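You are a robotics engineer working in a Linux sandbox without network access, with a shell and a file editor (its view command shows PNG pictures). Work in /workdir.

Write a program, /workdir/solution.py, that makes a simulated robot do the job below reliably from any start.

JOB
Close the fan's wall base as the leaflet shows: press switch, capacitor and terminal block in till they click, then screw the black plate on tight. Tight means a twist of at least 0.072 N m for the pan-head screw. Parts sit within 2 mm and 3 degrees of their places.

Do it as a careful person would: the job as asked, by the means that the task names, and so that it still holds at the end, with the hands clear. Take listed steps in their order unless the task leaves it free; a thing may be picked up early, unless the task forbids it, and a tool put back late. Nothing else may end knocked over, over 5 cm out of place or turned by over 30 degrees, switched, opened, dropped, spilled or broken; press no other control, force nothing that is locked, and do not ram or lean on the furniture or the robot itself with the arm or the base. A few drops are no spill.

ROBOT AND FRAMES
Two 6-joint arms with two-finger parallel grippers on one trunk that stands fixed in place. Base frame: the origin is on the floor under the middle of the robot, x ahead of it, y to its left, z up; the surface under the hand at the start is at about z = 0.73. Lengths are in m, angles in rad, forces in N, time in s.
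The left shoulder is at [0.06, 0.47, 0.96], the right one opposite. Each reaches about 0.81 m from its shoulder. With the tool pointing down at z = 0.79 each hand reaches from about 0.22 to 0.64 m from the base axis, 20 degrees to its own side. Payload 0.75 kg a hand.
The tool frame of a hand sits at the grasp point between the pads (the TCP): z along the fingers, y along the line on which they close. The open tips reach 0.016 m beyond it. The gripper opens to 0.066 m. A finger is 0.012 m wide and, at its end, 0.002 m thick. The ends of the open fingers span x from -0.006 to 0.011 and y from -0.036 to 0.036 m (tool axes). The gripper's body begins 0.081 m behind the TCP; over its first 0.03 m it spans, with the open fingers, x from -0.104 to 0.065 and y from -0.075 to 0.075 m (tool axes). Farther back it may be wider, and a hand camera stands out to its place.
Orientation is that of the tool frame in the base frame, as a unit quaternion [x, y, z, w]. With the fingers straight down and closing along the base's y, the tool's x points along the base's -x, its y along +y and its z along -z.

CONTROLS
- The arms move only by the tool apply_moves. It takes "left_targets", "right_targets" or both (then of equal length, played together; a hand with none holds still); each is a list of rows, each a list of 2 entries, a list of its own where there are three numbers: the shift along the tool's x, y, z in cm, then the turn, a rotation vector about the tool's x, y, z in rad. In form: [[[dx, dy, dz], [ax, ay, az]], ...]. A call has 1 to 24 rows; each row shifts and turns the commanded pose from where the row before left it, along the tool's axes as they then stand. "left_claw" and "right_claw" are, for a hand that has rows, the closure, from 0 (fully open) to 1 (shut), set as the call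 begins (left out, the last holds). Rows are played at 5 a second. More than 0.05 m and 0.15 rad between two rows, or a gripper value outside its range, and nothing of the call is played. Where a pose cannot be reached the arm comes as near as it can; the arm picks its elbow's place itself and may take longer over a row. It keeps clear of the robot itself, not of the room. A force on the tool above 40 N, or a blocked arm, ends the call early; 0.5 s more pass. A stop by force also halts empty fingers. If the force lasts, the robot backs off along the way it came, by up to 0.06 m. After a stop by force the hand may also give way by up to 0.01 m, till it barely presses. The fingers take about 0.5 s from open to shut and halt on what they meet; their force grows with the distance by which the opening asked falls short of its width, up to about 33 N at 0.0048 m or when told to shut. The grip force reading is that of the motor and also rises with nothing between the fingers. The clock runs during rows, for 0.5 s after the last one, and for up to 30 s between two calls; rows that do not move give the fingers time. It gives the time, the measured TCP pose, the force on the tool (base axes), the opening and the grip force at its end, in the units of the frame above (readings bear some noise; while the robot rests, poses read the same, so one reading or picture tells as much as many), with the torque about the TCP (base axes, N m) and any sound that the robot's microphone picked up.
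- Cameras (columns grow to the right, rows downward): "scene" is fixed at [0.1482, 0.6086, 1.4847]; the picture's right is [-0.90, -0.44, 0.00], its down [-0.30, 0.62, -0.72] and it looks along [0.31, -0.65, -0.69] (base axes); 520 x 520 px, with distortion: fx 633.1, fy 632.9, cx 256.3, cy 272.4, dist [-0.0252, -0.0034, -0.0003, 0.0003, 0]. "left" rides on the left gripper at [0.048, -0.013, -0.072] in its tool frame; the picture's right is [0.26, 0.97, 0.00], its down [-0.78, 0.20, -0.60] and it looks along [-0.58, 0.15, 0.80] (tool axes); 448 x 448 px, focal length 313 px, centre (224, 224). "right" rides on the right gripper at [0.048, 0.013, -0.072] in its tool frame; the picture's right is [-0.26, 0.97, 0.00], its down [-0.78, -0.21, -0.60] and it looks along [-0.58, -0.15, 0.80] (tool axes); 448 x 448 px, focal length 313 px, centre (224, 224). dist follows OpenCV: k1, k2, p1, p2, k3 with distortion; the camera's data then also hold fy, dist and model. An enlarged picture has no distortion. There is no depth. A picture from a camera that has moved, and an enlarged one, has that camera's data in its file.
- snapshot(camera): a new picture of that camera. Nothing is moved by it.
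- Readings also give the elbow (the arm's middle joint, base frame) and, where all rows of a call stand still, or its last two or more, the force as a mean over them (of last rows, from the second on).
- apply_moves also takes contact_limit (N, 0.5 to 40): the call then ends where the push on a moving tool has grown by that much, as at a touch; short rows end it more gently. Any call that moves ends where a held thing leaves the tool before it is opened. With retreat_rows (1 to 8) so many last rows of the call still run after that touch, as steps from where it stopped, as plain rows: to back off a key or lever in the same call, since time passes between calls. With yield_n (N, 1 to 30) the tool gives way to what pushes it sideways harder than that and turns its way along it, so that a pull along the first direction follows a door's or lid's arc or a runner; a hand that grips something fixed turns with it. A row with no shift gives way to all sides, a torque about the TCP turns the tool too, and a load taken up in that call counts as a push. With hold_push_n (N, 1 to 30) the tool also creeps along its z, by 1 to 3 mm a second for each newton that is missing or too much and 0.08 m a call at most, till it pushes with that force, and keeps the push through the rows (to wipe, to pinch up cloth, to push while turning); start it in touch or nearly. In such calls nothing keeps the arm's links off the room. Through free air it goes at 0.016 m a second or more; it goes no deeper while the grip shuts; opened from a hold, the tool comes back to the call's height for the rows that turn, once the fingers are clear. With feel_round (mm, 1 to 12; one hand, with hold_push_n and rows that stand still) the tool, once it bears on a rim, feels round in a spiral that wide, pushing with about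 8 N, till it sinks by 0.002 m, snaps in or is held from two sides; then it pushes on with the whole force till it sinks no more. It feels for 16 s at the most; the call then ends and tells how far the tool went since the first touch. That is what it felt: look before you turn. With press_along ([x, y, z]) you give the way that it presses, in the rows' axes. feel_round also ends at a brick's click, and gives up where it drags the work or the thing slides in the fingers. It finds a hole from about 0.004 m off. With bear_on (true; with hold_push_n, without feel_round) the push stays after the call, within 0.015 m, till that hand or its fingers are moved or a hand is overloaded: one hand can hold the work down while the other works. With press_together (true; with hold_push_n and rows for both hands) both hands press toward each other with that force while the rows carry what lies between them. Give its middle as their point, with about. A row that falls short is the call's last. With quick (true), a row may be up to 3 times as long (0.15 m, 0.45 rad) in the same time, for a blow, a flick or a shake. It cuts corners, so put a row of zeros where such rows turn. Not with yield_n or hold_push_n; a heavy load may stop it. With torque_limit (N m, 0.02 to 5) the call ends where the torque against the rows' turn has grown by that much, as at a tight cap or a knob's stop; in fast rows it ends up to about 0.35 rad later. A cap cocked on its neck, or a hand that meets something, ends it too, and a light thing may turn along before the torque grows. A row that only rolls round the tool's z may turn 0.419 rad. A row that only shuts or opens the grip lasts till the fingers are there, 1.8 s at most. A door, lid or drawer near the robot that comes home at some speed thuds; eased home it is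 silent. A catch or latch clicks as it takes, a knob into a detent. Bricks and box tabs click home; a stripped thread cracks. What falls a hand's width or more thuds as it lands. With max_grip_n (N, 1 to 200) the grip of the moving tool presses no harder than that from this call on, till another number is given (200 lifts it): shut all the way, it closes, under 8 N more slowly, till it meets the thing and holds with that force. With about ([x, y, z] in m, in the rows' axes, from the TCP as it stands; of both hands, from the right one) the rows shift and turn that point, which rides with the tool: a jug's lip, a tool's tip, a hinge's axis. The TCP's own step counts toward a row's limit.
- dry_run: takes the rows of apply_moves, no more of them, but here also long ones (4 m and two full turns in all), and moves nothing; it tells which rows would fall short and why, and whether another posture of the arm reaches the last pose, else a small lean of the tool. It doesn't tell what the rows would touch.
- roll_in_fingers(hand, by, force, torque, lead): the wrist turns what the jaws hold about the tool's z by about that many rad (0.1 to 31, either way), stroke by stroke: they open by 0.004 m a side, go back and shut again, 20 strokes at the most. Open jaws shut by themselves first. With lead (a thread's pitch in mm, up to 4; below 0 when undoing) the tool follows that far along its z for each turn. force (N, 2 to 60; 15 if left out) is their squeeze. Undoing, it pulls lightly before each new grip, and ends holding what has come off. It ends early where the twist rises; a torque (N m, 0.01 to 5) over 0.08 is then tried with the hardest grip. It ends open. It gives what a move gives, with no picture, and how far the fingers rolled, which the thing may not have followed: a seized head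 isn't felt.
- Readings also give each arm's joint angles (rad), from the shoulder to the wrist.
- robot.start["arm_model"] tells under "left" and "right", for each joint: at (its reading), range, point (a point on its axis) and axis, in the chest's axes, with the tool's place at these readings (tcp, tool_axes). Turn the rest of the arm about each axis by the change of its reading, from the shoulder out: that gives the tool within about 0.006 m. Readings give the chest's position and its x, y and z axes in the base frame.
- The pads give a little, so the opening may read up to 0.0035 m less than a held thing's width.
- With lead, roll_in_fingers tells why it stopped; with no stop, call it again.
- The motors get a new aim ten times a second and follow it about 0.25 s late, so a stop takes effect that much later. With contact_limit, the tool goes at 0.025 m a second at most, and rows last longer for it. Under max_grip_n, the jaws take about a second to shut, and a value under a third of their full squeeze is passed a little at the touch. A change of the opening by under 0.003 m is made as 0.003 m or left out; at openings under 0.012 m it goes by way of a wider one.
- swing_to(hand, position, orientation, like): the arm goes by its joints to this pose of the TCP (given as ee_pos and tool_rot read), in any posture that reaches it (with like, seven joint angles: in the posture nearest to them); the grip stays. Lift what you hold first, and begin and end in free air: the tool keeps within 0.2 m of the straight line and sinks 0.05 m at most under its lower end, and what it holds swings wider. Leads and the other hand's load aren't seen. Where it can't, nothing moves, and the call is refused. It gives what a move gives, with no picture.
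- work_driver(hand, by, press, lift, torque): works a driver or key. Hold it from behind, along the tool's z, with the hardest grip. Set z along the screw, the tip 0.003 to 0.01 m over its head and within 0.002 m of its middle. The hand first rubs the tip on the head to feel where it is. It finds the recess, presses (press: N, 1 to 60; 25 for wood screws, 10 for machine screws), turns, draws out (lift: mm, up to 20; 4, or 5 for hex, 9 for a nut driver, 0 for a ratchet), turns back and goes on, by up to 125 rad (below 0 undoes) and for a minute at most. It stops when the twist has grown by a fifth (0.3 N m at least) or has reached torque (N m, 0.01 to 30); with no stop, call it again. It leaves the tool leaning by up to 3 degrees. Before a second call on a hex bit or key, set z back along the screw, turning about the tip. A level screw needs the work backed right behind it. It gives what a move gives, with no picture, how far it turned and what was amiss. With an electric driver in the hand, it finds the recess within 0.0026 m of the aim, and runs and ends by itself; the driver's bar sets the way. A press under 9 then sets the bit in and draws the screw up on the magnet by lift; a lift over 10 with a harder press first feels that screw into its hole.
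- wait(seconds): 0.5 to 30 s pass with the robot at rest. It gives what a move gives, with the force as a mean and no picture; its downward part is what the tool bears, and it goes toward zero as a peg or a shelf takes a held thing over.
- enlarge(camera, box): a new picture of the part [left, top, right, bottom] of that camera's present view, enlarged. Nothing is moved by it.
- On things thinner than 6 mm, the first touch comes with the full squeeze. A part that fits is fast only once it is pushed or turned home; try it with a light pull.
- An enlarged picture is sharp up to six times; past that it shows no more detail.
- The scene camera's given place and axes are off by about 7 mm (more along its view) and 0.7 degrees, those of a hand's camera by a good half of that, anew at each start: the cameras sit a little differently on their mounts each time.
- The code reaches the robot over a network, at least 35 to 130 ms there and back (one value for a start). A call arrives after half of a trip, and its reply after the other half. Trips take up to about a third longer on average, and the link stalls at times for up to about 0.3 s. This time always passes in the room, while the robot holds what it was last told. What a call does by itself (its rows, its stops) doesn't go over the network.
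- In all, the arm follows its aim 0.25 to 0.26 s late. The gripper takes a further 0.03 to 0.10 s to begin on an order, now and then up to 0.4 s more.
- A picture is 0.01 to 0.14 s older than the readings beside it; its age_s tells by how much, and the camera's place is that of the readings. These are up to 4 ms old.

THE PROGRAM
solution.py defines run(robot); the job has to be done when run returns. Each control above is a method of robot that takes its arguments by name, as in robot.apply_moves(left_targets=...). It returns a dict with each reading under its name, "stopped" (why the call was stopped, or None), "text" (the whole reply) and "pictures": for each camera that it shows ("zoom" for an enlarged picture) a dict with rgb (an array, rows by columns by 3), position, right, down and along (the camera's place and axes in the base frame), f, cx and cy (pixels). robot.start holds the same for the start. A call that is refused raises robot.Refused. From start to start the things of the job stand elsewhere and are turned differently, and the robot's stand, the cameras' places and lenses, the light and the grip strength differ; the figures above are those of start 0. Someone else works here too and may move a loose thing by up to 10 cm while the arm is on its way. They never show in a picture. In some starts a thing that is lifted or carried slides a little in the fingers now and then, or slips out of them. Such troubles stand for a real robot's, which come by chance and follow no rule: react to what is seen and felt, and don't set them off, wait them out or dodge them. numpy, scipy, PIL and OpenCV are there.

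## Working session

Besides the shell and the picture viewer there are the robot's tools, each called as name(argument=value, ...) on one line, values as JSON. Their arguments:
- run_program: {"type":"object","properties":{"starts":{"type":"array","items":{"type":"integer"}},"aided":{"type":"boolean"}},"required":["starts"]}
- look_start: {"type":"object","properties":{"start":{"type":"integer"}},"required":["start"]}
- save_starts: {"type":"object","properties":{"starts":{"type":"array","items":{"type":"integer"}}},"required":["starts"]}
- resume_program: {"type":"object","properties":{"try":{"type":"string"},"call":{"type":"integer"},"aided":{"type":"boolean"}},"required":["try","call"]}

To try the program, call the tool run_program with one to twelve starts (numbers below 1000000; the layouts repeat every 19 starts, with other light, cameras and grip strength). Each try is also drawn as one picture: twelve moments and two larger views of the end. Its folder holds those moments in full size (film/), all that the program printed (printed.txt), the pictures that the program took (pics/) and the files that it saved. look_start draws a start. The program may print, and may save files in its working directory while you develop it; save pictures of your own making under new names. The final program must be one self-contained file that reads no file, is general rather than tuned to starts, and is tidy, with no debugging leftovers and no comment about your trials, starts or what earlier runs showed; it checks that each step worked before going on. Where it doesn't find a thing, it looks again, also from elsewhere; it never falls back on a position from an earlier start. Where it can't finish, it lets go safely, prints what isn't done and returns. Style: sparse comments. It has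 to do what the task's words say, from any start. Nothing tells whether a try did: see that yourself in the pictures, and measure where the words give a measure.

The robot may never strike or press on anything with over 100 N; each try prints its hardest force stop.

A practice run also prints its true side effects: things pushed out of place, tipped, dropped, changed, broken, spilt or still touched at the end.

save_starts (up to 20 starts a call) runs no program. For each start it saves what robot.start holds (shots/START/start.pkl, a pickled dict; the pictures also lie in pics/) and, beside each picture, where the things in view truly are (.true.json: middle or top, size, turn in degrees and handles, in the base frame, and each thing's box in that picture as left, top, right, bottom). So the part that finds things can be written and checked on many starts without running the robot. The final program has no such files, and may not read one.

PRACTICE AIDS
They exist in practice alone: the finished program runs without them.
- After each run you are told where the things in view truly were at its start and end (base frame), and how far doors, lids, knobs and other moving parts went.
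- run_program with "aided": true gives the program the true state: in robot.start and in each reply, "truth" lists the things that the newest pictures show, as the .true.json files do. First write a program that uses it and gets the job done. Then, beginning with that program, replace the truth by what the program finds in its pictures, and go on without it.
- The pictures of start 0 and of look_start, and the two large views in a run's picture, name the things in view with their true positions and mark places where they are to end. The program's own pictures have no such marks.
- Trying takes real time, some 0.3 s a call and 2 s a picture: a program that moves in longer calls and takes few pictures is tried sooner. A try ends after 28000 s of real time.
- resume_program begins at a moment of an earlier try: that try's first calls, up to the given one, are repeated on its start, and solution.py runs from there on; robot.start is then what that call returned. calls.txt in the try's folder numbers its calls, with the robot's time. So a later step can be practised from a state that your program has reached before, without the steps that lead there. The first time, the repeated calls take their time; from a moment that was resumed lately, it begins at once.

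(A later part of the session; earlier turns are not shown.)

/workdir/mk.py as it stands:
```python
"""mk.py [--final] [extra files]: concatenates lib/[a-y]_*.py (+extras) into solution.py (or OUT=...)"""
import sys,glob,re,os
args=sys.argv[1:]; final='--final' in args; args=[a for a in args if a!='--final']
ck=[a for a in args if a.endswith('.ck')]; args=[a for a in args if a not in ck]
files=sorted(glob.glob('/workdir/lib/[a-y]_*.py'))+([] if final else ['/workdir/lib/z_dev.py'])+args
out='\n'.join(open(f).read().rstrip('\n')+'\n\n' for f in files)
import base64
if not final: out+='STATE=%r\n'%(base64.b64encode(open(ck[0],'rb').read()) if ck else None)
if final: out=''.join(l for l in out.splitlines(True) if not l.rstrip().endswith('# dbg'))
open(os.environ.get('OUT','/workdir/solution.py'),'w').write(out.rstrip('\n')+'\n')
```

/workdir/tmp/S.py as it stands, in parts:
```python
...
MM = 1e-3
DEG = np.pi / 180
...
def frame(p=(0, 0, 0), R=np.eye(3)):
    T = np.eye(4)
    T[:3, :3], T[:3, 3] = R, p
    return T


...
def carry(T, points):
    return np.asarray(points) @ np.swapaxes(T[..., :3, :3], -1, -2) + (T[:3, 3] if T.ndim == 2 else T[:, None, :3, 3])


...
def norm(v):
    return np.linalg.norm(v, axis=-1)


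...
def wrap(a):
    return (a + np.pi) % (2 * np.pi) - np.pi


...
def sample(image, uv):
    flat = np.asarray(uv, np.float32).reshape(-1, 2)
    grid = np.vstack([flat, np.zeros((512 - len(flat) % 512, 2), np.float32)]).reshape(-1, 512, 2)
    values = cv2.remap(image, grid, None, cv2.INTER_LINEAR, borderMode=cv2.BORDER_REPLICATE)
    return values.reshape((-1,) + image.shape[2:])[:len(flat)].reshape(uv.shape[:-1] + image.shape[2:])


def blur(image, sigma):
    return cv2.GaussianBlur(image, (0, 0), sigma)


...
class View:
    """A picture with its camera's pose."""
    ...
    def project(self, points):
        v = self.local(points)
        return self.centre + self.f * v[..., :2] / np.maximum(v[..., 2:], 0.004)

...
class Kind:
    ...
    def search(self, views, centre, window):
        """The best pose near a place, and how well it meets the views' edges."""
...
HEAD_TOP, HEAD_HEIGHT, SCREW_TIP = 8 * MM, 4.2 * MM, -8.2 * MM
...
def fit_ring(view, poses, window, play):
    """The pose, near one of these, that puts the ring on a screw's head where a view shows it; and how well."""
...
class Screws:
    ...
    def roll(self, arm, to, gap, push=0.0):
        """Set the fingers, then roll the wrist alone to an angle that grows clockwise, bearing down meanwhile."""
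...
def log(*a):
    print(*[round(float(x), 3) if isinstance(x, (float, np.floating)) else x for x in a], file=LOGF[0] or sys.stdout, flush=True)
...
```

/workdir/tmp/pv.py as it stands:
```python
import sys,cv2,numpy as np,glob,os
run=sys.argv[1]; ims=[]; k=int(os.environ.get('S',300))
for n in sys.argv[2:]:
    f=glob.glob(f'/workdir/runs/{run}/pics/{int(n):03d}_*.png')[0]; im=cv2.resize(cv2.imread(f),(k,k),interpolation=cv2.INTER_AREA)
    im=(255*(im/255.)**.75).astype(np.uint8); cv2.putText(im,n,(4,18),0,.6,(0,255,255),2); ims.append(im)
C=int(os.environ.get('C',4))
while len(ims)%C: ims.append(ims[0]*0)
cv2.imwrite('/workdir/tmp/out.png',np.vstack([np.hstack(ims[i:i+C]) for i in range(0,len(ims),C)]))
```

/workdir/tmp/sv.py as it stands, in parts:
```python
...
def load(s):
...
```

```bash
cd /workdir; cat > tmp/t79.py <<'E'
import json,glob,sys,numpy as np,cv2,re
run=sys.argv[1]
fs=sorted(glob.glob(f'/workdir/runs/{run}/pics/*_zoom.json'),key=lambda f:int(re.search(r'/(\d+)_',f[f.rindex('/'):]).group(1)))
for f in fs:
    d=json.load(open(f)); p=np.array(d['position']); R=np.array([d['right'],d['down'],d['along']])
    ray=R.T@np.array([(224-d['cx'])/d['f'],(224-d['cy'])/d['f'],1]); x=p+ray*(0.794-p[2])/ray[2]
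    n=int(f.split('/')[-1].split('_')[0])
    if n>1000 and np.linalg.norm(x-p)<.13 and d['along'][2]<-.7: print(n,(x[:2]*1000).round().astype(int),int(np.degrees(np.arctan2(R[0,1],R[0,0]))),end=' | ')
E
python tmp/t79.py 070_start114; echo; cat lib/c_vision.py | sed -n 28,303p
```

```text
1002 [442 414] 150 | 1051 [460 125] 140 | 1066 [462 130] 140 | 1071 [459 131] -131 | 1081 [461 131] -131 | 1087 [459 131] -131 | 1092 [460 132] -131 | 1098 [460 131] -131 | 1104 [461 131] -151 | 1115 [461 131] -151 | 1121 [461 130] -151 | 1131 [461 131] -151 | 1140 [461 129] 163 | 1152 [460 129] 163 | 1159 [461 128] 163 | 1174 [461 128] 163 | 1188 [460 128] 164 | 1203 [461 128] 164 | 1214 [461 128] 164 | 1225 [460 128] 164 | 1228 [452 314] 136 | 1233 [430 277] 151 | 1237 [468 308] -118 | 1265 [478 321] -30 | 1270 [461 279] 166 | 1354 [389 -55] -117 | 1365 [387 -52] -117 | 1368 [388 -53] -71 | 1380 [388 -53] -71 | 1388 [388 -54] -71 | 1395 [388 -53] -71 | 1400 [388 -53] -71 | 1407 [388 -53] -83 | 1414 [389 -54] -83 | 1420 [389 -54] -84 | 1432 [389 -54] -83 | 1441 [389 -54] -84 | 1445 [389 -54] -84 | 1449 [389 -53] -84 | 1454 [389 -53] -84 | 1458 [389 -53] -84 | 1468 [389 -53] -94 | 1478 [389 -54] -83 | 1484 [389 -53] -94 | 1495 [389 -53] -93 | 1505 [389 -54] -93 | 1518 [389 -55] -93 | 1531 [389 -55] -93 | 1543 [390 -55] -93 | 1560 [389 -55] -94 | 1575 [390 -54] -94 | 1592 [389 -55] -93 | 1604 [390 -55] -94 | 1615 [390 -55] -94 | 1621 [509 276] 151 | 1623 [476 305] 92 | 1626 [487 240] 166 | 1659 [479 321] -45 | 1664 [463 281] 166 | 1744 [434 -54] 36 | 1762 [434 -56] 36 | 1765 [430 -57] -75 | 1775 [432 -56] -75 | 1787 [432 -56] -74 | 1792 [432 -57] -74 | 1796 [433 -57] -74 | 1803 [433 -56] -74 | 1812 [433 -56] -75 | 1817 [433 -54] 104 | 1822 [432 -54] 59 | 1830 [431 -54] 69 | 1835 [431 -54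] 59 | 1840 [432 -54] 59 | 1853 [431 -53] 59 | 1866 [432 -53] 59 | 1879 [432 -53] 59 | 1896 [432 -52] 59 | 1906 [432 -52] 59 | 
}


class View:
    """A picture with its camera's pose."""

    def __init__(self, picture, pose, white=1.0):
        self.rgb = picture["rgb"].astype(np.float32) / white
        self.size = len(self.rgb)
        self.f = picture["f"]
        self.centre = np.array([picture["cx"], picture["cy"]]) - 0.5
        self.pose = pose
        self.hidden = np.zeros(self.rgb.shape[:2], np.uint8)
        self.tones = {}

    def tone(self, name):
        if name not in self.tones:
            self.tones[name] = TONES[name](*cv2.split(blur(self.rgb, 0.8)), blur(self.rgb.mean(2), 9) + 15)
        return self.tones[name]

    def detail(self, points):
        """How sharply the picture changes at some points."""
        if "detail" not in self.tones:
            scale = self.scale(points.mean(0)) * MM
            slope = np.gradient(blur(self.tone("any"), 0.2 * scale), axis=(0, 1))
            self.tones["detail"] = blur(np.minimum(np.sqrt(np.square(slope).sum((0, 3))) * scale, 0.5), 0.7 * scale)
        return sample(self.tones["detail"], self.project(points))

    def local(self, points):
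        return (points - self.pose[:3, 3]) @ self.pose[:3, :3]

    def project(self, points):
        v = self.local(points)
        return self.centre + self.f * v[..., :2] / np.maximum(v[..., 2:], 0.004)

    def scale(self, point):
        """Pixels per metre at a point."""
        return self.f / max(self.local(point)[2], 0.01)

    def rays(self, uv):
        v = (np.asarray(uv) - self.centre) / self.f
        return np.concatenate([v, np.ones(v.shape[:-1] + (1,))], -1) @ self.pose[:3, :3].T

    def on_level(self, uv, z):
        rays = self.rays(uv)
        return self.pose[:3, 3] + rays * (z - self.pose[2, 3]) / np.minimum(rays[..., 2:], -1e-3)

    def mask(self, solids, grow=0):
        mask = np.zeros_like(self.hidden)
        for corners in solids:
            uv = np.clip(self.project(corners), -2e4, 2e4)
            cv2.fillConvexPoly(mask, cv2.convexHull(np.round(uv * 8).astype(np.int32)), 1, shift=3)
        if grow >= 1:
            mask = cv2.dilate(mask, cv2.getStructuringElement(cv2.MORPH_ELLIPSE, (2 * int(grow) + 1,) * 2))
        return mask

    def coloured(self, solids, low, high):
        """The share of the solids' pixels whose ratio of blue to red lies in a range."""
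        r, _, b = self.rgb[self.mask(solids) > self.hidden].T + 5
        return ((b > low * r) & (b < high * r)).sum() / (len(r) + 20)

    def hide_fingers(self, tool, gap, margin):
        pieces = [carry(tool, s[i:i + 2].reshape(-1, 3))
                  for s in (finger_sections(gap, -1), finger_sections(gap, 1)) for i in range(4)]
        self.hidden = self.mask(pieces, 2 + min(margin * self.f / 0.09, 25))

    def shows(self, uv, border=1):
        inside = (uv.min(-1) >= border) & (uv.max(-1) < self.size - 1 - border)
        u = np.clip(uv, 0, self.size - 1).astype(int)
        return inside & (self.hidden[u[..., 1], u[..., 0]] == 0)

    def find_edges(self, points, tangents, tone, reach):
        """Where, across each edge, the tone rises most toward its left; with normals and strengths."""
        uv = self.project(points)
        along = unit(self.project(points + 1e-4 * tangents) - uv)
        normal = np.c_[along[:, 1], -along[:, 0]]
        steps = np.linspace(-reach - 1, reach + 1, int(min(4 * reach, 40)) + 5)
        across = uv[:, None] + normal[:, None] * steps[:, None]
        profile = sum(sample(self.tone(tone), across + k * along[:, None]) for k in (-1.2, 0, 1.2)) / 3
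        spacing = steps[1] - steps[0]
        rise, steps = (profile[:, 2:] - profile[:, :-2]) / (2 * spacing), steps[1:-1]
        rise = norm(rise) if rise.ndim == 3 else rise
        peaks = (rise[:, 1:-1] >= rise[:, 2:]) & (rise[:, 1:-1] >= rise[:, :-2])
        k = np.argmax(peaks * rise[:, 1:-1] * np.exp(-0.5 * (steps[1:-1] / reach) ** 2), 1) + 1
        i = np.arange(len(k))
        a, b, c = rise[i, k - 1], rise[i, k], rise[i, k + 1]
        offset = steps[k] + spacing * np.clip(0.5 * (a - c) / np.minimum(a - 2 * b + c, -1e-9), -1, 1)
        found = uv + normal * offset[:, None]
        return found, normal, b * peaks[i, k - 1] * self.shows(found)


def fit(edges, views, T, spread, reaches, guess=None, floor=0.025):
    """Fit a model's pose to the edges in some views.

    edges(view, T) lists (tone, points and tangents in the model's frame); spread is the covariance of T, as a twist
    in that frame; reaches are the search widths in m. Gives the pose, its information and the share of edges met.
    """
    first, prior = T, np.linalg.inv(spread)
    T = T if guess is None else guess
    information, share = np.zeros((6, 6)), 0.0
    for reach in reaches:
        matches, total = [], 0
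        for view in views:
            for tone, E in edges(view, T):
                E = E[view.shows(view.project(carry(T, E[:, :3])), 3)]
                if len(E):
                    points = carry(T, E[:, :3])
                    pixels = max(1.5, reach * view.scale(points.mean(0)))
                    found, normal, strength = view.find_edges(points, E[:, 3:] @ T[:3, :3].T, tone, pixels)
                    ok = strength > floor
                    matches.append((view, E[ok, :3], found[ok], normal[ok], pixels))
                    total += len(E)
        if total < 8:
            return T, np.zeros((6, 6)), 0.0
        for _ in range(3):
            information, gradient, met = np.zeros((6, 6)), np.zeros(6), 0
            for view, P, found, normal, pixels in matches:
                v = view.local(carry(T, P))
                miss = ((view.centre + view.f * v[:, :2] / v[:, 2:] - found) * normal).sum(1)
                pull = np.c_[normal, -(normal * v[:, :2]).sum(1) / v[:, 2]] * view.f / v[:, 2:]
                pull = pull @ view.pose[:3, :3].T @ T[:3, :3]
                J = np.c_[pull, np.cross(P, pull)]
                weight = 1 / (1 + (3 * miss / pixels) ** 2) ** 1.5 / (0.5 * pixels) ** 2
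                information += J.T @ (J * weight[:, None])
                gradient += J.T @ (miss * weight)
                met += (abs(miss) < 0.6 * pixels).sum()
            T = T @ from_twist(-np.linalg.solve(information + prior, gradient + prior @ twist(inv(first) @ T)))
        share = met / total
    return T, information, share


def spread_of(shift, turn):
    return np.diag(np.r_[np.ones(3) * shift, np.ones(3) * turn] ** 2)


def spread_along(T, axes, sigmas):
    """The spread of a pose, given along the axes of another frame."""
    R = block_diag(*[T[:3, :3].T @ axes[:3, :3]] * 2)
    return R @ np.diag(sigmas) ** 2 @ R.T


def finger_edges(gap):
    edges = []
    for side in (-1, 1):
        corners = np.array([(16.8, 19.7, -25), (8.8, 2.9, 14.2), (7.6, -0.1, 15.35), (-0.2, -0.1, 15.4),
                            (-1.85, 0.1, 13.6), (-23.2, 6.13, -45)])
        corners = (corners + Y * gap / 2 / MM) * (1, side, 1)
        E = np.vstack([line(corners[0], corners[1], 24), line(corners[2], corners[3], 12), line(corners[4], corners[5], 36)])
        edges.append(E if side > 0 else reverse(E))
    return np.vstack(edges)


def match_fingers(view, edges):
    """The shift of the tool under which its fingers' outline lies best on a view's edges."""
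    tone, points = blur(view.tone("dark"), 1.5), edges[::2, :3]
    along = unit(view.project(points + 1e-4 * edges[::2, 3:]) - view.project(points))
    normal, scores = 2 * np.c_[along[:, 1], -along[:, 0]], []
    shifts = box(range(-11, 12), range(-11, 12), range(-17, 18))
    for some in np.array_split(shifts, 8):
        uv = view.project(points + some[:, None])
        rise = np.clip(sample(tone, uv + normal) - sample(tone, uv - normal), -0.3, 0.3)
        scores.append((rise * view.shows(uv)).sum(1))
    return frame(shifts[np.concatenate(scores).argmax()])


def silhouette(view, T, solids, spacing=5):
    """Each convex solid's share of the outline of their union, as edges in the model's frame."""
    hulls = []
    for corners in solids:
        uv = view.project(carry(T, corners))
        order = cv2.convexHull(uv.astype(np.float32), clockwise=True, returnPoints=False)[:, 0]
        hulls.append((corners[order], uv[order]))
    edges = []
    for i, (corners, uv) in enumerate(hulls):
        run = np.r_[0, np.cumsum(norm(np.roll(uv, -1, 0) - uv))]
        at = np.arange(spacing / 2, min(run[-1], 4000), spacing)
        k = np.searchsorted(run, at) - 1
        side = (np.roll(corners, -1, 0) - corners)[k]
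        points = corners[k] + side * ((at - run[k]) / (run[k + 1] - run[k]))[:, None]
        seen, keep = view.project(carry(T, points)), np.ones(len(at), bool)
        for _, other in hulls[:i] + hulls[i + 1:]:
            along = unit(np.roll(other, -1, 0) - other)
            keep &= ((seen[:, None] - other) * np.c_[along[:, 1], -along[:, 0]]).sum(-1).min(1) < -1
        edges.append(np.c_[points, unit(side)][keep])
    return edges


def overhead(view, centre, half, pitch):
    """Pixels of a view under a level square grid: rows run along y, columns along x."""
    steps = np.arange(-half, half + pitch / 2, pitch)
    points = np.stack(np.broadcast_arrays(steps[None], steps[:, None], 0.0), -1) + centre
    return points, view.project(points)


def match_level(view, solids, tone, poses, top, window, pitch=2 * MM):
    """Slide each pose level through a window; gives the one whose outline lies best on edges."""
    best, half, n = (0.0, poses[0]), window + 0.17, int(window / pitch)
    for z in {round(T[2, 3], 4) for T in poses}:
        centre = np.r_[poses[0][:2, 3], z + top]
        points, uv = overhead(view, centre, half, pitch)
        image = blur(sample(view.tone(tone), uv), 1.2)
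        seen = cv2.erode(view.shows(uv).astype(np.uint8), np.ones((5, 5)))
        slope = np.stack(np.gradient(image)[::-1], -1) * seen[..., None]
        slope /= norm(slope)[..., None] + 0.04
        for T in (T for T in poses if round(T[2, 3], 4) == z):
            E = np.vstack(silhouette(view, T, solids, 8 * MM * view.scale(centre)))
            a, b = (view.on_level(view.project(carry(T, E[:, :3] + k * E[:, 3:])), centre[2]) for k in (0, MM))
            cells = np.clip(np.round((a - points[0, 0])[:, :2] / pitch), n, len(image) - n - 1).astype(int)
            inward = unit(np.cross(Z, b - a))[:, :2].astype(np.float32)
            score = sum(slope[v - n:v + n + 1, u - n:u + n + 1] @ w for (u, v), w in zip(cells, inward)) / len(E)
            v, u = np.unravel_index(score.argmax(), score.shape)
            if score.max() > best[0]:
                best = score.max(), moved(T, np.array([u - n, v - n, 0]) * pitch)
    return best[1]


def edge_maps(view, tone, centre, pitch, half):
    """How plainly the tone rises in each of 16 directions, on a grid of pixels round a point."""
    step = pitch * view.scale(centre)
    uv = view.project(centre) + step * np.dstack(np.meshgrid(*[np.arange(-half, half + 1)] * 2))
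    image = np.atleast_3d(sample(blur(view.tone(tone), 0.6 * step), uv))
    slope = np.stack(np.gradient(image, axis=(0, 1))[::-1], -1)
    size, seen = np.sqrt((slope ** 2).sum((2, 3))), cv2.erode(view.shows(uv).astype(np.uint8), np.ones((3, 3)))
    maps = []
    for a in np.arange(16) * np.pi / 8:
        rise = slope @ heading(a)[:2]
        rise = norm(rise) if image.shape[2] > 1 else np.maximum(rise[..., 0], 0)
        plain = np.where(seen, (rise / (size + 1e-6)) ** 6 * size / (size + 0.05), 0.3)
        maps.append(blur(plain.astype(np.float32), 0.7))
    return maps


def match(views, edges, poses, size, window, pitch):
    """Shift each pose through a window; gives the scores and the poses that lie best on the views' edges, best first."""
    centre, n = poses[0][:3, 3], int(norm(np.array(window)) / pitch) + 1
    half = n + int(size / pitch)
    shifts = np.stack(np.meshgrid(*[np.arange(-w, w + 1e-6, 1.5 * pitch) for w in window]), -1).reshape(-1, 3)
    totals = np.zeros((len(poses), len(shifts)), np.float32)
    for view in views:
        maps, origin, step = {}, view.project(centre), pitch * view.scale(centre)
        column, row = np.clip(np.round((view.project(centre + shifts) - origin) / step) + n, 0, 2 * n).astype(int).T
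        for T, total in zip(poses, totals):
            score, count = np.zeros((2 * n + 1,) * 2, np.float32), 0
            for tone, E in edges(view, T):
                if tone not in maps:
                    maps[tone] = edge_maps(view, tone, centre, pitch, half)
                a, b = (view.project(carry(T, E[:, :3] + k * E[:, 3:])) for k in (0, 1e-4))
                ways = np.round(np.arctan2(a[:, 0] - b[:, 0], b[:, 1] - a[:, 1]) * 8 / np.pi).astype(int)
                for (u, v), way in zip(np.clip(np.round((a - origin) / step) + half, n, 2 * half - n).astype(int), ways):
                    score += maps[tone][way % 16][v - n:v + n + 1, u - n:u + n + 1]
                count += len(E)
            total += cv2.dilate(score, np.ones((3, 3)))[row, column] / (count + 4) / len(views)
    best = [(total.max(), moved(T, shifts[total.argmax()])) for T, total in zip(poses, totals)]
    return sorted(best, key=lambda item: -item[0])


def peaks(response, floor, apart):
    """Pixels where a response is at its highest, the strongest first."""
    v, u = np.nonzero((response > floor) & (response == cv2.dilate(response, np.ones((int(apart) | 1,) * 2))))
    return np.c_[u, v][np.argsort(-response[v, u])]


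def blobs(view, tone, sigma, covered):
    """Pixels where a tone stands out from its surroundings."""
    image, seen = view.tone(tone), (1 - (view.hidden | covered)).astype(np.float32)
    near, far = (blur(image * seen, s) / (blur(seen, s) + 0.01) for s in (sigma, 2.5 * sigma))
    return peaks((near - far) * (blur(seen, sigma) > 0.6), 0.08, 3 * sigma)


def specks(view, sigma, covered):
    """Pixels where something small and grey glitters."""
    down, right = np.gradient(view.tone("any"), axis=(0, 1))
    weight = cv2.erode(1 - (view.hidden | covered), np.ones((5, 5))) / (np.sqrt((down ** 2 + right ** 2).sum(2)) + 0.05)
    a, b, c = (blur((u * v).sum(2) * weight, sigma) for u, v in ((down, down), (down, right), (right, right)))
    grey = blur(view.tone("grey"), 0.7 * sigma) - blur(view.tone("grey"), 3 * sigma)
    return peaks(((a + c) / 2 - np.hypot((a - c) / 2, b)) * np.clip(0.3 + 4 * grey, 0.05, 1), 0.012, 5 * sigma)
```

```bash
cd /workdir; C=7 S=200 python tmp/pv.py 070_start114 1441 1445 1449 1454 1458 1468 1478 1484 1495 1505 1518 1531 1543 1560 1575 1592 1604 1615 1835 1840 1853 1866 1879 1896 1906; cat tmp/tw2.py; sed -n 1,122p lib/a_geom.py
```

```text
import re,glob,sys,numpy as np
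rows=[]
for f in sorted(glob.glob('runs/%s_start*/out.txt'%sys.argv[1])):
    L=open(f,errors='replace').read().splitlines()
    last=0
    for i,l in enumerate(L):
        if l.startswith('TWIST'):
            m=re.match(r'TWIST (\w+) \((.*?)\) idle (\S+) after \[(.*?)\] \[(.*?)\]',l)
            aft=np.array(m[4].split(),float); tw=np.array(m[5].split(),float); idle=float(m[3])*1000
            seg=L[last:i]; last=i
            yaws=[float(x[1]) for s in seg if s.startswith('stroke 0.79') for x in re.findall(r'\((0\.\d+), (\S+), \d+\)',s)]
            d=(-np.diff(yaws)+90)%180-90
            heads=[np.array(re.search(r'head in tool \[(.*?)\]',s)[1].split(),float) for s in seg if 'head in tool' in s][-len(tw):] if len(tw) else []
            fe=[np.array(re.search(r'\[(.*?)\]',s)[1].split(),float) for s in seg if s.startswith('   feel')]
            fe=[x for x in fe if len(x)==5]
            if len(tw)==0: print(f,l); continue
            prof=np.mean(fe[-4-len(tw):-4],0)-np.mean(fe[-4:],0)
            rows.append((idle,aft.mean(),tw.mean()-aft.mean(),np.mean(d[-len(tw):]),*np.mean(heads,0),*prof))
            print(f[9:17],m[1][0],'idle %3.0f aft %3.0f twist %3.0f n %d'%(idle,aft.mean(),tw.mean()-aft.mean(),len(tw)),'creep',d[-len(tw):].astype(int),'head',np.round(np.mean(heads,0),1),'prof',prof.astype(int))
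R=np.array(rows); print(R.mean(0).round(1)); print(R.std(0).round(1)); print(np.corrcoef(R.T)[2].round(2))
"""Closes the fan's wall base: three parts pressed in, the plate laid on and screwed tight."""
import itertools
import re

import cv2
import numpy as np
from scipy.linalg import block_diag
from scipy.spatial.transform import Rotation

MM = 1e-3
DEG = np.pi / 180
X, Y, Z = np.eye(3)
TABLE = 0.73


class Trouble(Exception):
    """A step that did not work."""


class OutOfReach(Trouble):
    """An arm cannot get to a place."""


# Geometry

def rot(v):
    return cv2.Rodrigues(np.asarray(v, float))[0]


def frame(p=(0, 0, 0), R=np.eye(3)):
    T = np.eye(4)
    T[:3, :3], T[:3, 3] = R, p
    return T


def flat_frame(x, y, yaw=0.0, z=TABLE):
    return frame((x, y, z), rot(Z * yaw))


def from_twist(x):
    return frame(x[:3], rot(x[3:]))


def twist(T):
    return np.r_[T[:3, 3], Rotation.from_matrix(T[:3, :3]).as_rotvec()]


def inv(T):
    return np.linalg.inv(T)


def carry(T, points):
    return np.asarray(points) @ np.swapaxes(T[..., :3, :3], -1, -2) + (T[:3, 3] if T.ndim == 2 else T[:, None, :3, 3])


def moved(T, by):
    T = T.copy()
    T[..., :3, 3] += by
    return T


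def blend(A, B, share):
    return A @ from_twist(twist(inv(A) @ B) * share)


def yaw_of(T):
    return np.arctan2(T[1, 0], T[0, 0])


def norm(v):
    return np.linalg.norm(v, axis=-1)


def unit(v):
    return v / (norm(v)[..., None] + 1e-12)


def angle(a, b):
    return np.arccos(np.clip((unit(a) * unit(b)).sum(-1), -1, 1))


def wrap(a):
    return (a + np.pi) % (2 * np.pi) - np.pi


def heading(a):
    return np.array([np.cos(a), np.sin(a), 0.0])


def box(xs, ys, zs):
    """Corners of a box given in mm."""
    return np.array(list(itertools.product(xs, ys, zs))) * MM


def drum(radius, zs, x=0, y=0, n=24):
    """Corners of an upright cylinder given in mm."""
    a = np.arange(n) * 2 * np.pi / n
    return np.vstack([np.c_[x + radius * np.cos(a), y + radius * np.sin(a), np.full(n, z)] for z in zs]) * MM


def line(a, b, n):
    """Points and tangents along a straight edge given in mm."""
    a, b = np.array(a) * MM, np.array(b) * MM
    return np.c_[a + (b - a) * ((np.arange(n) + 0.5) / n)[:, None], np.tile(unit(b - a), (n, 1))]


def arc(centre, radius, n, start=0.0, end=2 * np.pi):
    a = start + (end - start) * (np.arange(n) + 0.5) / n
    return np.c_[(centre + radius * np.c_[np.cos(a), np.sin(a), 0 * a]) * MM, -np.sin(a), np.cos(a), 0 * a]


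def outline(corners, n):
    return np.vstack([line(a, b, n) for a, b in zip(corners, np.roll(corners, -1, 0))])


def oblong(x, y, z, half_x, half_y, n):
    return outline([(x + a * half_x, y + b * half_y, z) for a, b in ((1, -1), (1, 1), (-1, 1), (-1, -1))], n)


def reverse(edges):
    return edges * [1, 1, 1, -1, -1, -1]
```

View /workdir/tmp/out.png

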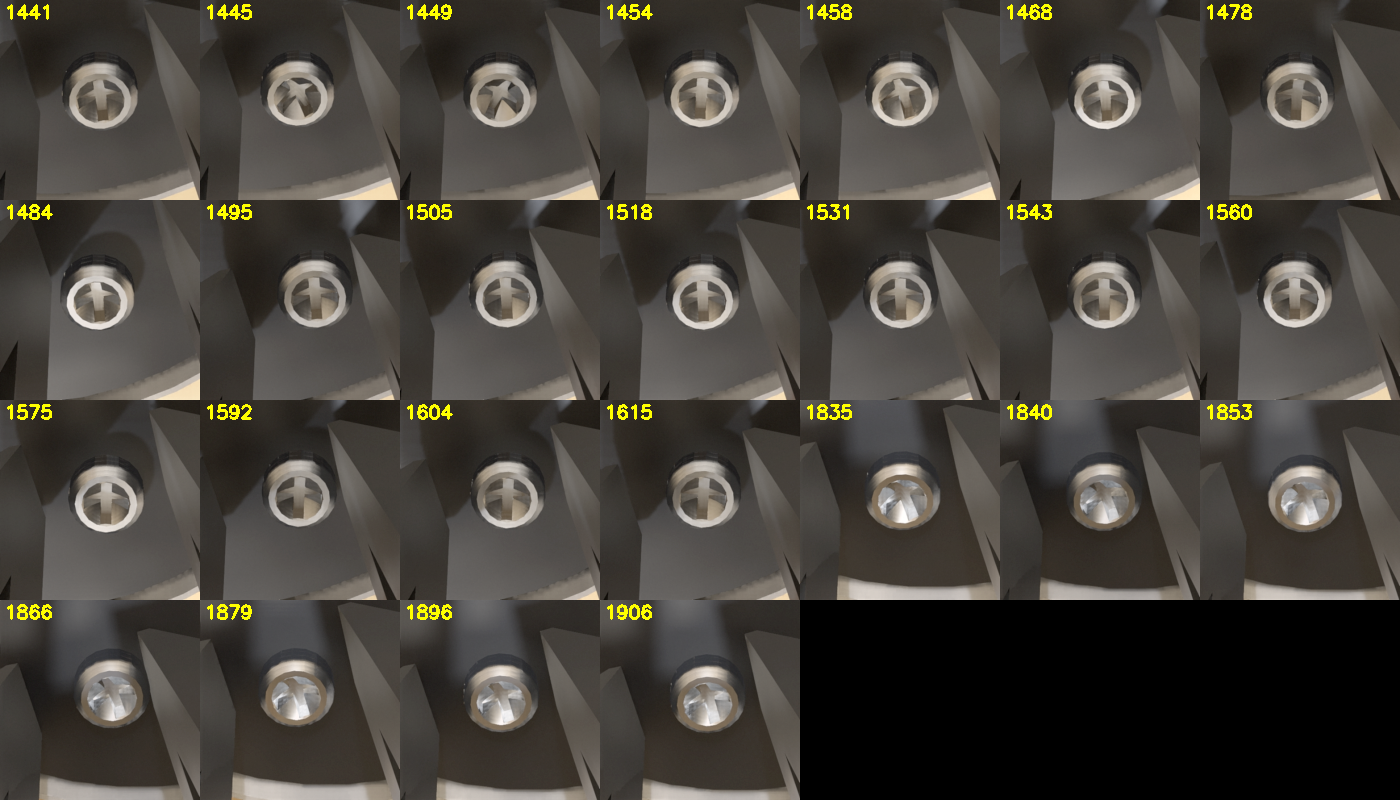

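```bash
cd /workdir; OUT=tmp/S.py python mk.py; cat > tmp/t80.py <<'E'
import json,glob,sys,re
from S import *
from multiprocessing import Pool
def one(run):
    fs=sorted(glob.glob(f'/workdir/runs/{run}/pics/*_zoom.json'),key=lambda f:int(re.search(r'/(\d+)_',f[f.rindex('/'):]).group(1)))
    groups=[]
    for f in fs:
        d=json.load(open(f)); p=np.array(d['position']); R=np.array([d['right'],d['down'],d['along']])
        ray=R.T@np.array([(224-d['cx'])/d['f'],(224-d['cy'])/d['f'],1]); x=p+ray*(0.794-p[2])/ray[2]
        n=int(f.split('/')[-1].split('_')[0]); yaw=np.degrees(np.arctan2(R[0,1],R[0,0]))
        if n>400 and norm(x-p)<.125 and d['along'][2]<-.7 and d['f']>900:
            if groups and norm(groups[-1][-1][2]-x)<.006 and abs(wrap((groups[-1][-1][3]-yaw)*DEG))<2.5*DEG: groups[-1].append((f,d,x,yaw,n))
            else: groups.append([(f,d,x,yaw,n)])
    out=[]
    for i,g in enumerate(groups):
        if len(g)<4 or (i+1<len(groups) and norm(groups[i+1][0][2]-g[-1][2])<.01): continue
        P=[]
        for f,d,x,yaw,n in g:
            R=np.array([d['right'],d['down'],d['along']]).T; u,_,vt=np.linalg.svd(R)
            v=View(dict(d,rgb=cv2.imread(f[:-4]+'png')[...,::-1]),frame(d['position'],u@vt))
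            seen,share=fit_ring(v,[frame(x-Z*HEAD_TOP)],5*MM,0.02)
            c=carry(seen,Z*HEAD_TOP); a=np.arange(360)*DEG
            pts=c+np.array([r*MM*np.c_[np.cos(a),np.sin(a),0*a] for r in np.arange(1.6,2.7,.15)])
            q=sample(blur(np.log(v.rgb.mean(2)+20),1.5),v.project(pts)); q=np.gradient(q,axis=1); P.append(q/norm(q.ravel()))
        an=[]
        for q in P:
            c=np.array([(np.roll(q,k,1)*P[-1]).sum() for k in range(-25,26)]); k=int(np.clip(c.argmax(),1,49))
            an.append(k-25+0.5*(c[k-1]-c[k+1])/(c[k-1]-2*c[k]+c[k+1]))
        out.append('%s %s n%d %s'%(run,(g[0][2][:2]*1000).round(),g[0][4],np.round(an,1)))
    return '\n'.join(out)
with Pool(4) as p: print('\n'.join(p.map(one,sys.argv[1:])))
E
cd tmp; nproc; time python t80.py $(cd ../runs; ls -d 070_*)
```

```text
2
070_start112 [362. 144.] n718 [-3.4 -3.2 -1.9 -1.   0. ]
070_start112 [443. 135.] n1039 [-3.3 -2.8 -1.5 -1.   0. ]
070_start112 [369. -51.] n1269 [ -6.4  -4.9  -3.4 -11.   -1.3   0. ]
070_start112 [413. -59.] n1550 [-11.   -8.2  -7.5  -6.1  -0. ]
070_start113 [360. 144.] n795 [-2.6 12.   3.2  6.8  0. ]
070_start113 [362. 132.] n898 [ -0.4 -15.6  -8.9  -3.5  -2.4  -1.5  -0.8   0. ]
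070_start113 [454. 138.] n1139 [24.4 17.7 12.6 -8.1 12.6 13.6 15.5  0. ]
070_start113 [371. -51.] n1449 [-5.7 -5.5 -4.2 -3.2 -1.9 -1.4  0. ]
070_start113 [416. -60.] n1859 [15.6 -9.3 -4.9 -3.8 -2.6 -1.6 -0.4  0. ]
070_start114 [373. 133.] n937 [-3.3 -2.8 -1.   9.5  0. ]
070_start114 [461. 129.] n1140 [ 17.4 -14.1 -10.8 -14.3  -9.   -4.8  -0.8  -0. ]
070_start114 [389. -53.] n1484 [2.6 1.2 1.2 3.7 3.5 5.3 6.4 7.1 6.4 8.5 0. ]
070_start114 [431. -54.] n1835 [-10.3  -6.8  -5.9  -4.2  -2.4  -1.4   0. ]
070_start115 [369. 140.] n823 [-15.   -5.7  -3.9  -2.5  -1.3  -0.7   0. ]
070_start115 [458. 131.] n1107 [-11.9  -3.9  -2.3  -1.2  -0. ]
070_start115 [377. -55.] n1380 [-2.5 -6.5 -6.5 -5.2 -3.6 -2.  -0.7  0. ]
070_start115 [423. -64.] n1633 [-7.1 -5.2 -3.9 -2.  -0.8  0. ]
070_start116 [389. 135.] n636 [-2.1  2.8 -7.7  0. ]
070_start116 [393. 128.] n700 [ 6.4  0.   4.9 -0.2  3.9 -3.4 -7.1 -5.8 -5.2 -2.2 -1.7  0. ]
070_start116 [480. 131.] n960 [ 0.4 10.   0.7  6.3 -2.6 -8.7 -3.8  1.7  0.4 10.3 -1.  -0. ]
070_start116 [402. -70.] n1268 [-8.8 -1.7 -9.7 -4.7 -4.5 -3.3 -2.4 -1.1  0. ]
070_start116 [446. -74.] n1551 [12.4 -3.  -7.6 -6.3 -4.8 -3.6 -2.5 -1.6  0. ]
070_start117 [377. 126.] n679 [-4.4 -2.9 -1.6 -0.8  0. ]
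070_start117 [465. 115.] n940 [-15.9 -14.3 -12.5 -10.3   0. ]
070_start117 [387. -62.] n1236 [-7.6 -7.  -5.  -3.8 -2.5 -1.1 -0. ]
070_start117 [426. -66.] n1478 [ 16.4  11.5 -15.6   9.6   0. ]
070_start117 [428. -77.] n1535 [-18.9  -3.9  -3.2  -3.1  -2.   -1.3  -0.8  -0. ]
070_start118 [376. 127.] n1141 [ 13.3 -21.5  12.6 -20.6  -6.7  -5.8  -4.3  -3.4  -2.3  -1.1  -0. ]
070_start118 [461. 122.] n1451 [-5.6 -5.2 -3.6 -4.7 -1.6  0. ]
070_start118 [390. -64.] n1708 [-10.9  -9.9  -8.4  -3.3  -2.   -3.9   0. ]
070_start118 [433. -66.] n1938 [ 5.4 -7.9 -6.3 -5.3 -3.4 -4.2 -1.2  0. ]
070_start119 [384. 129.] n841 [-4.6 -3.4 -2.6 -2.2  0. ]
070_start119 [465. 127.] n1174 [-4.3 -3.4 -2.9 -2.4 -1.4 -0.8  0. ]
070_start119 [389. -66.] n1450 [-7.5 -6.8 -4.5 -3.2 -2.3 -1.3  0. ]
070_start120 [358. 119.] n776 [-4.5 -3.  -2.  -0.8  0. ]
070_start120 [449. 118.] n1024 [  5.8 -20.3  -8.2  -5.6  -3.2  -1.7   0. ]
070_start120 [381. -70.] n1339 [-0.9 -7.7 -4.2 -3.3 -5.4 -1.   0. ]
070_start120 [422. -72.] n1601 [ 10.8 -10.9  20.8   6.6  -5.1 -13.4 -21.6   1.5 -12.8  -0.2   0. ]
070_start121 [366. 132.] n723 [-8.3 -4.9 -4.9  2.9  0. ]
070_start121 [448. 128.] n908 [-20.8 -14.5 -13.4 -12.9  -2.3  -0.3  -0. ]
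070_start121 [379. -60.] n1133 [ 27.6 -23.6  23.1 -32.2  -6.9  -6.4  -5.6  -4.2  -2.7  -1.6  -0. ]
070_start121 [420. -65.] n1435 [-8.5 -8.1 -6.6 -4.8 -2.9 -1.2  0. ]
070_start122 [375. 130.] n1072 [  8.8 -22.6 -13.7   0. ]
070_start122 [375. 120.] n1155 [ -7.2 -19.9  -8.6 -23.2  -7.1  -6.5  -4.8  -3.5  -2.3  -1.    0. ]
070_start122 [471. 122.] n1441 [-5.7 -5.8 -5.5 -4.5 -2.6 -1.2 -0.7  0. ]
070_start122 [387. -67.] n1694 [  0.8 -23.4 -13.7  -7.5  -6.   -4.4  -3.1  -1.4   0. ]
070_start122 [436. -70.] n1959 [ -7.8  -7.8 -13.2  -8.9  -5.9  -4.4  -3.2  -2.3  -0.9   0. ]
070_start123 [382. 123.] n898 [24.4 -8.  -5.3 -4.1 -3.  -2.2 -1.1  0. ]
070_start123 [466. 118.] n1133 [  2.3  -8.6   1.4 -12.9  -7.   -5.5  -3.7  -2.6  -0.8   0. ]
070_start123 [393. -68.] n1403 [ 16.8 -11.4   6.5  -1.6   4.1  -3.3 -10.7  -9.8  -8.5   0. ]
070_start123 [440. -78.] n1672 [ -9.2  11.4 -23.3 -21.9 -21.6 -18.1 -16.5  -4.7  -3.6  -2.1   0. ]
real	0m20.950s
user	0m37.672s
sys	0m1.259s
```

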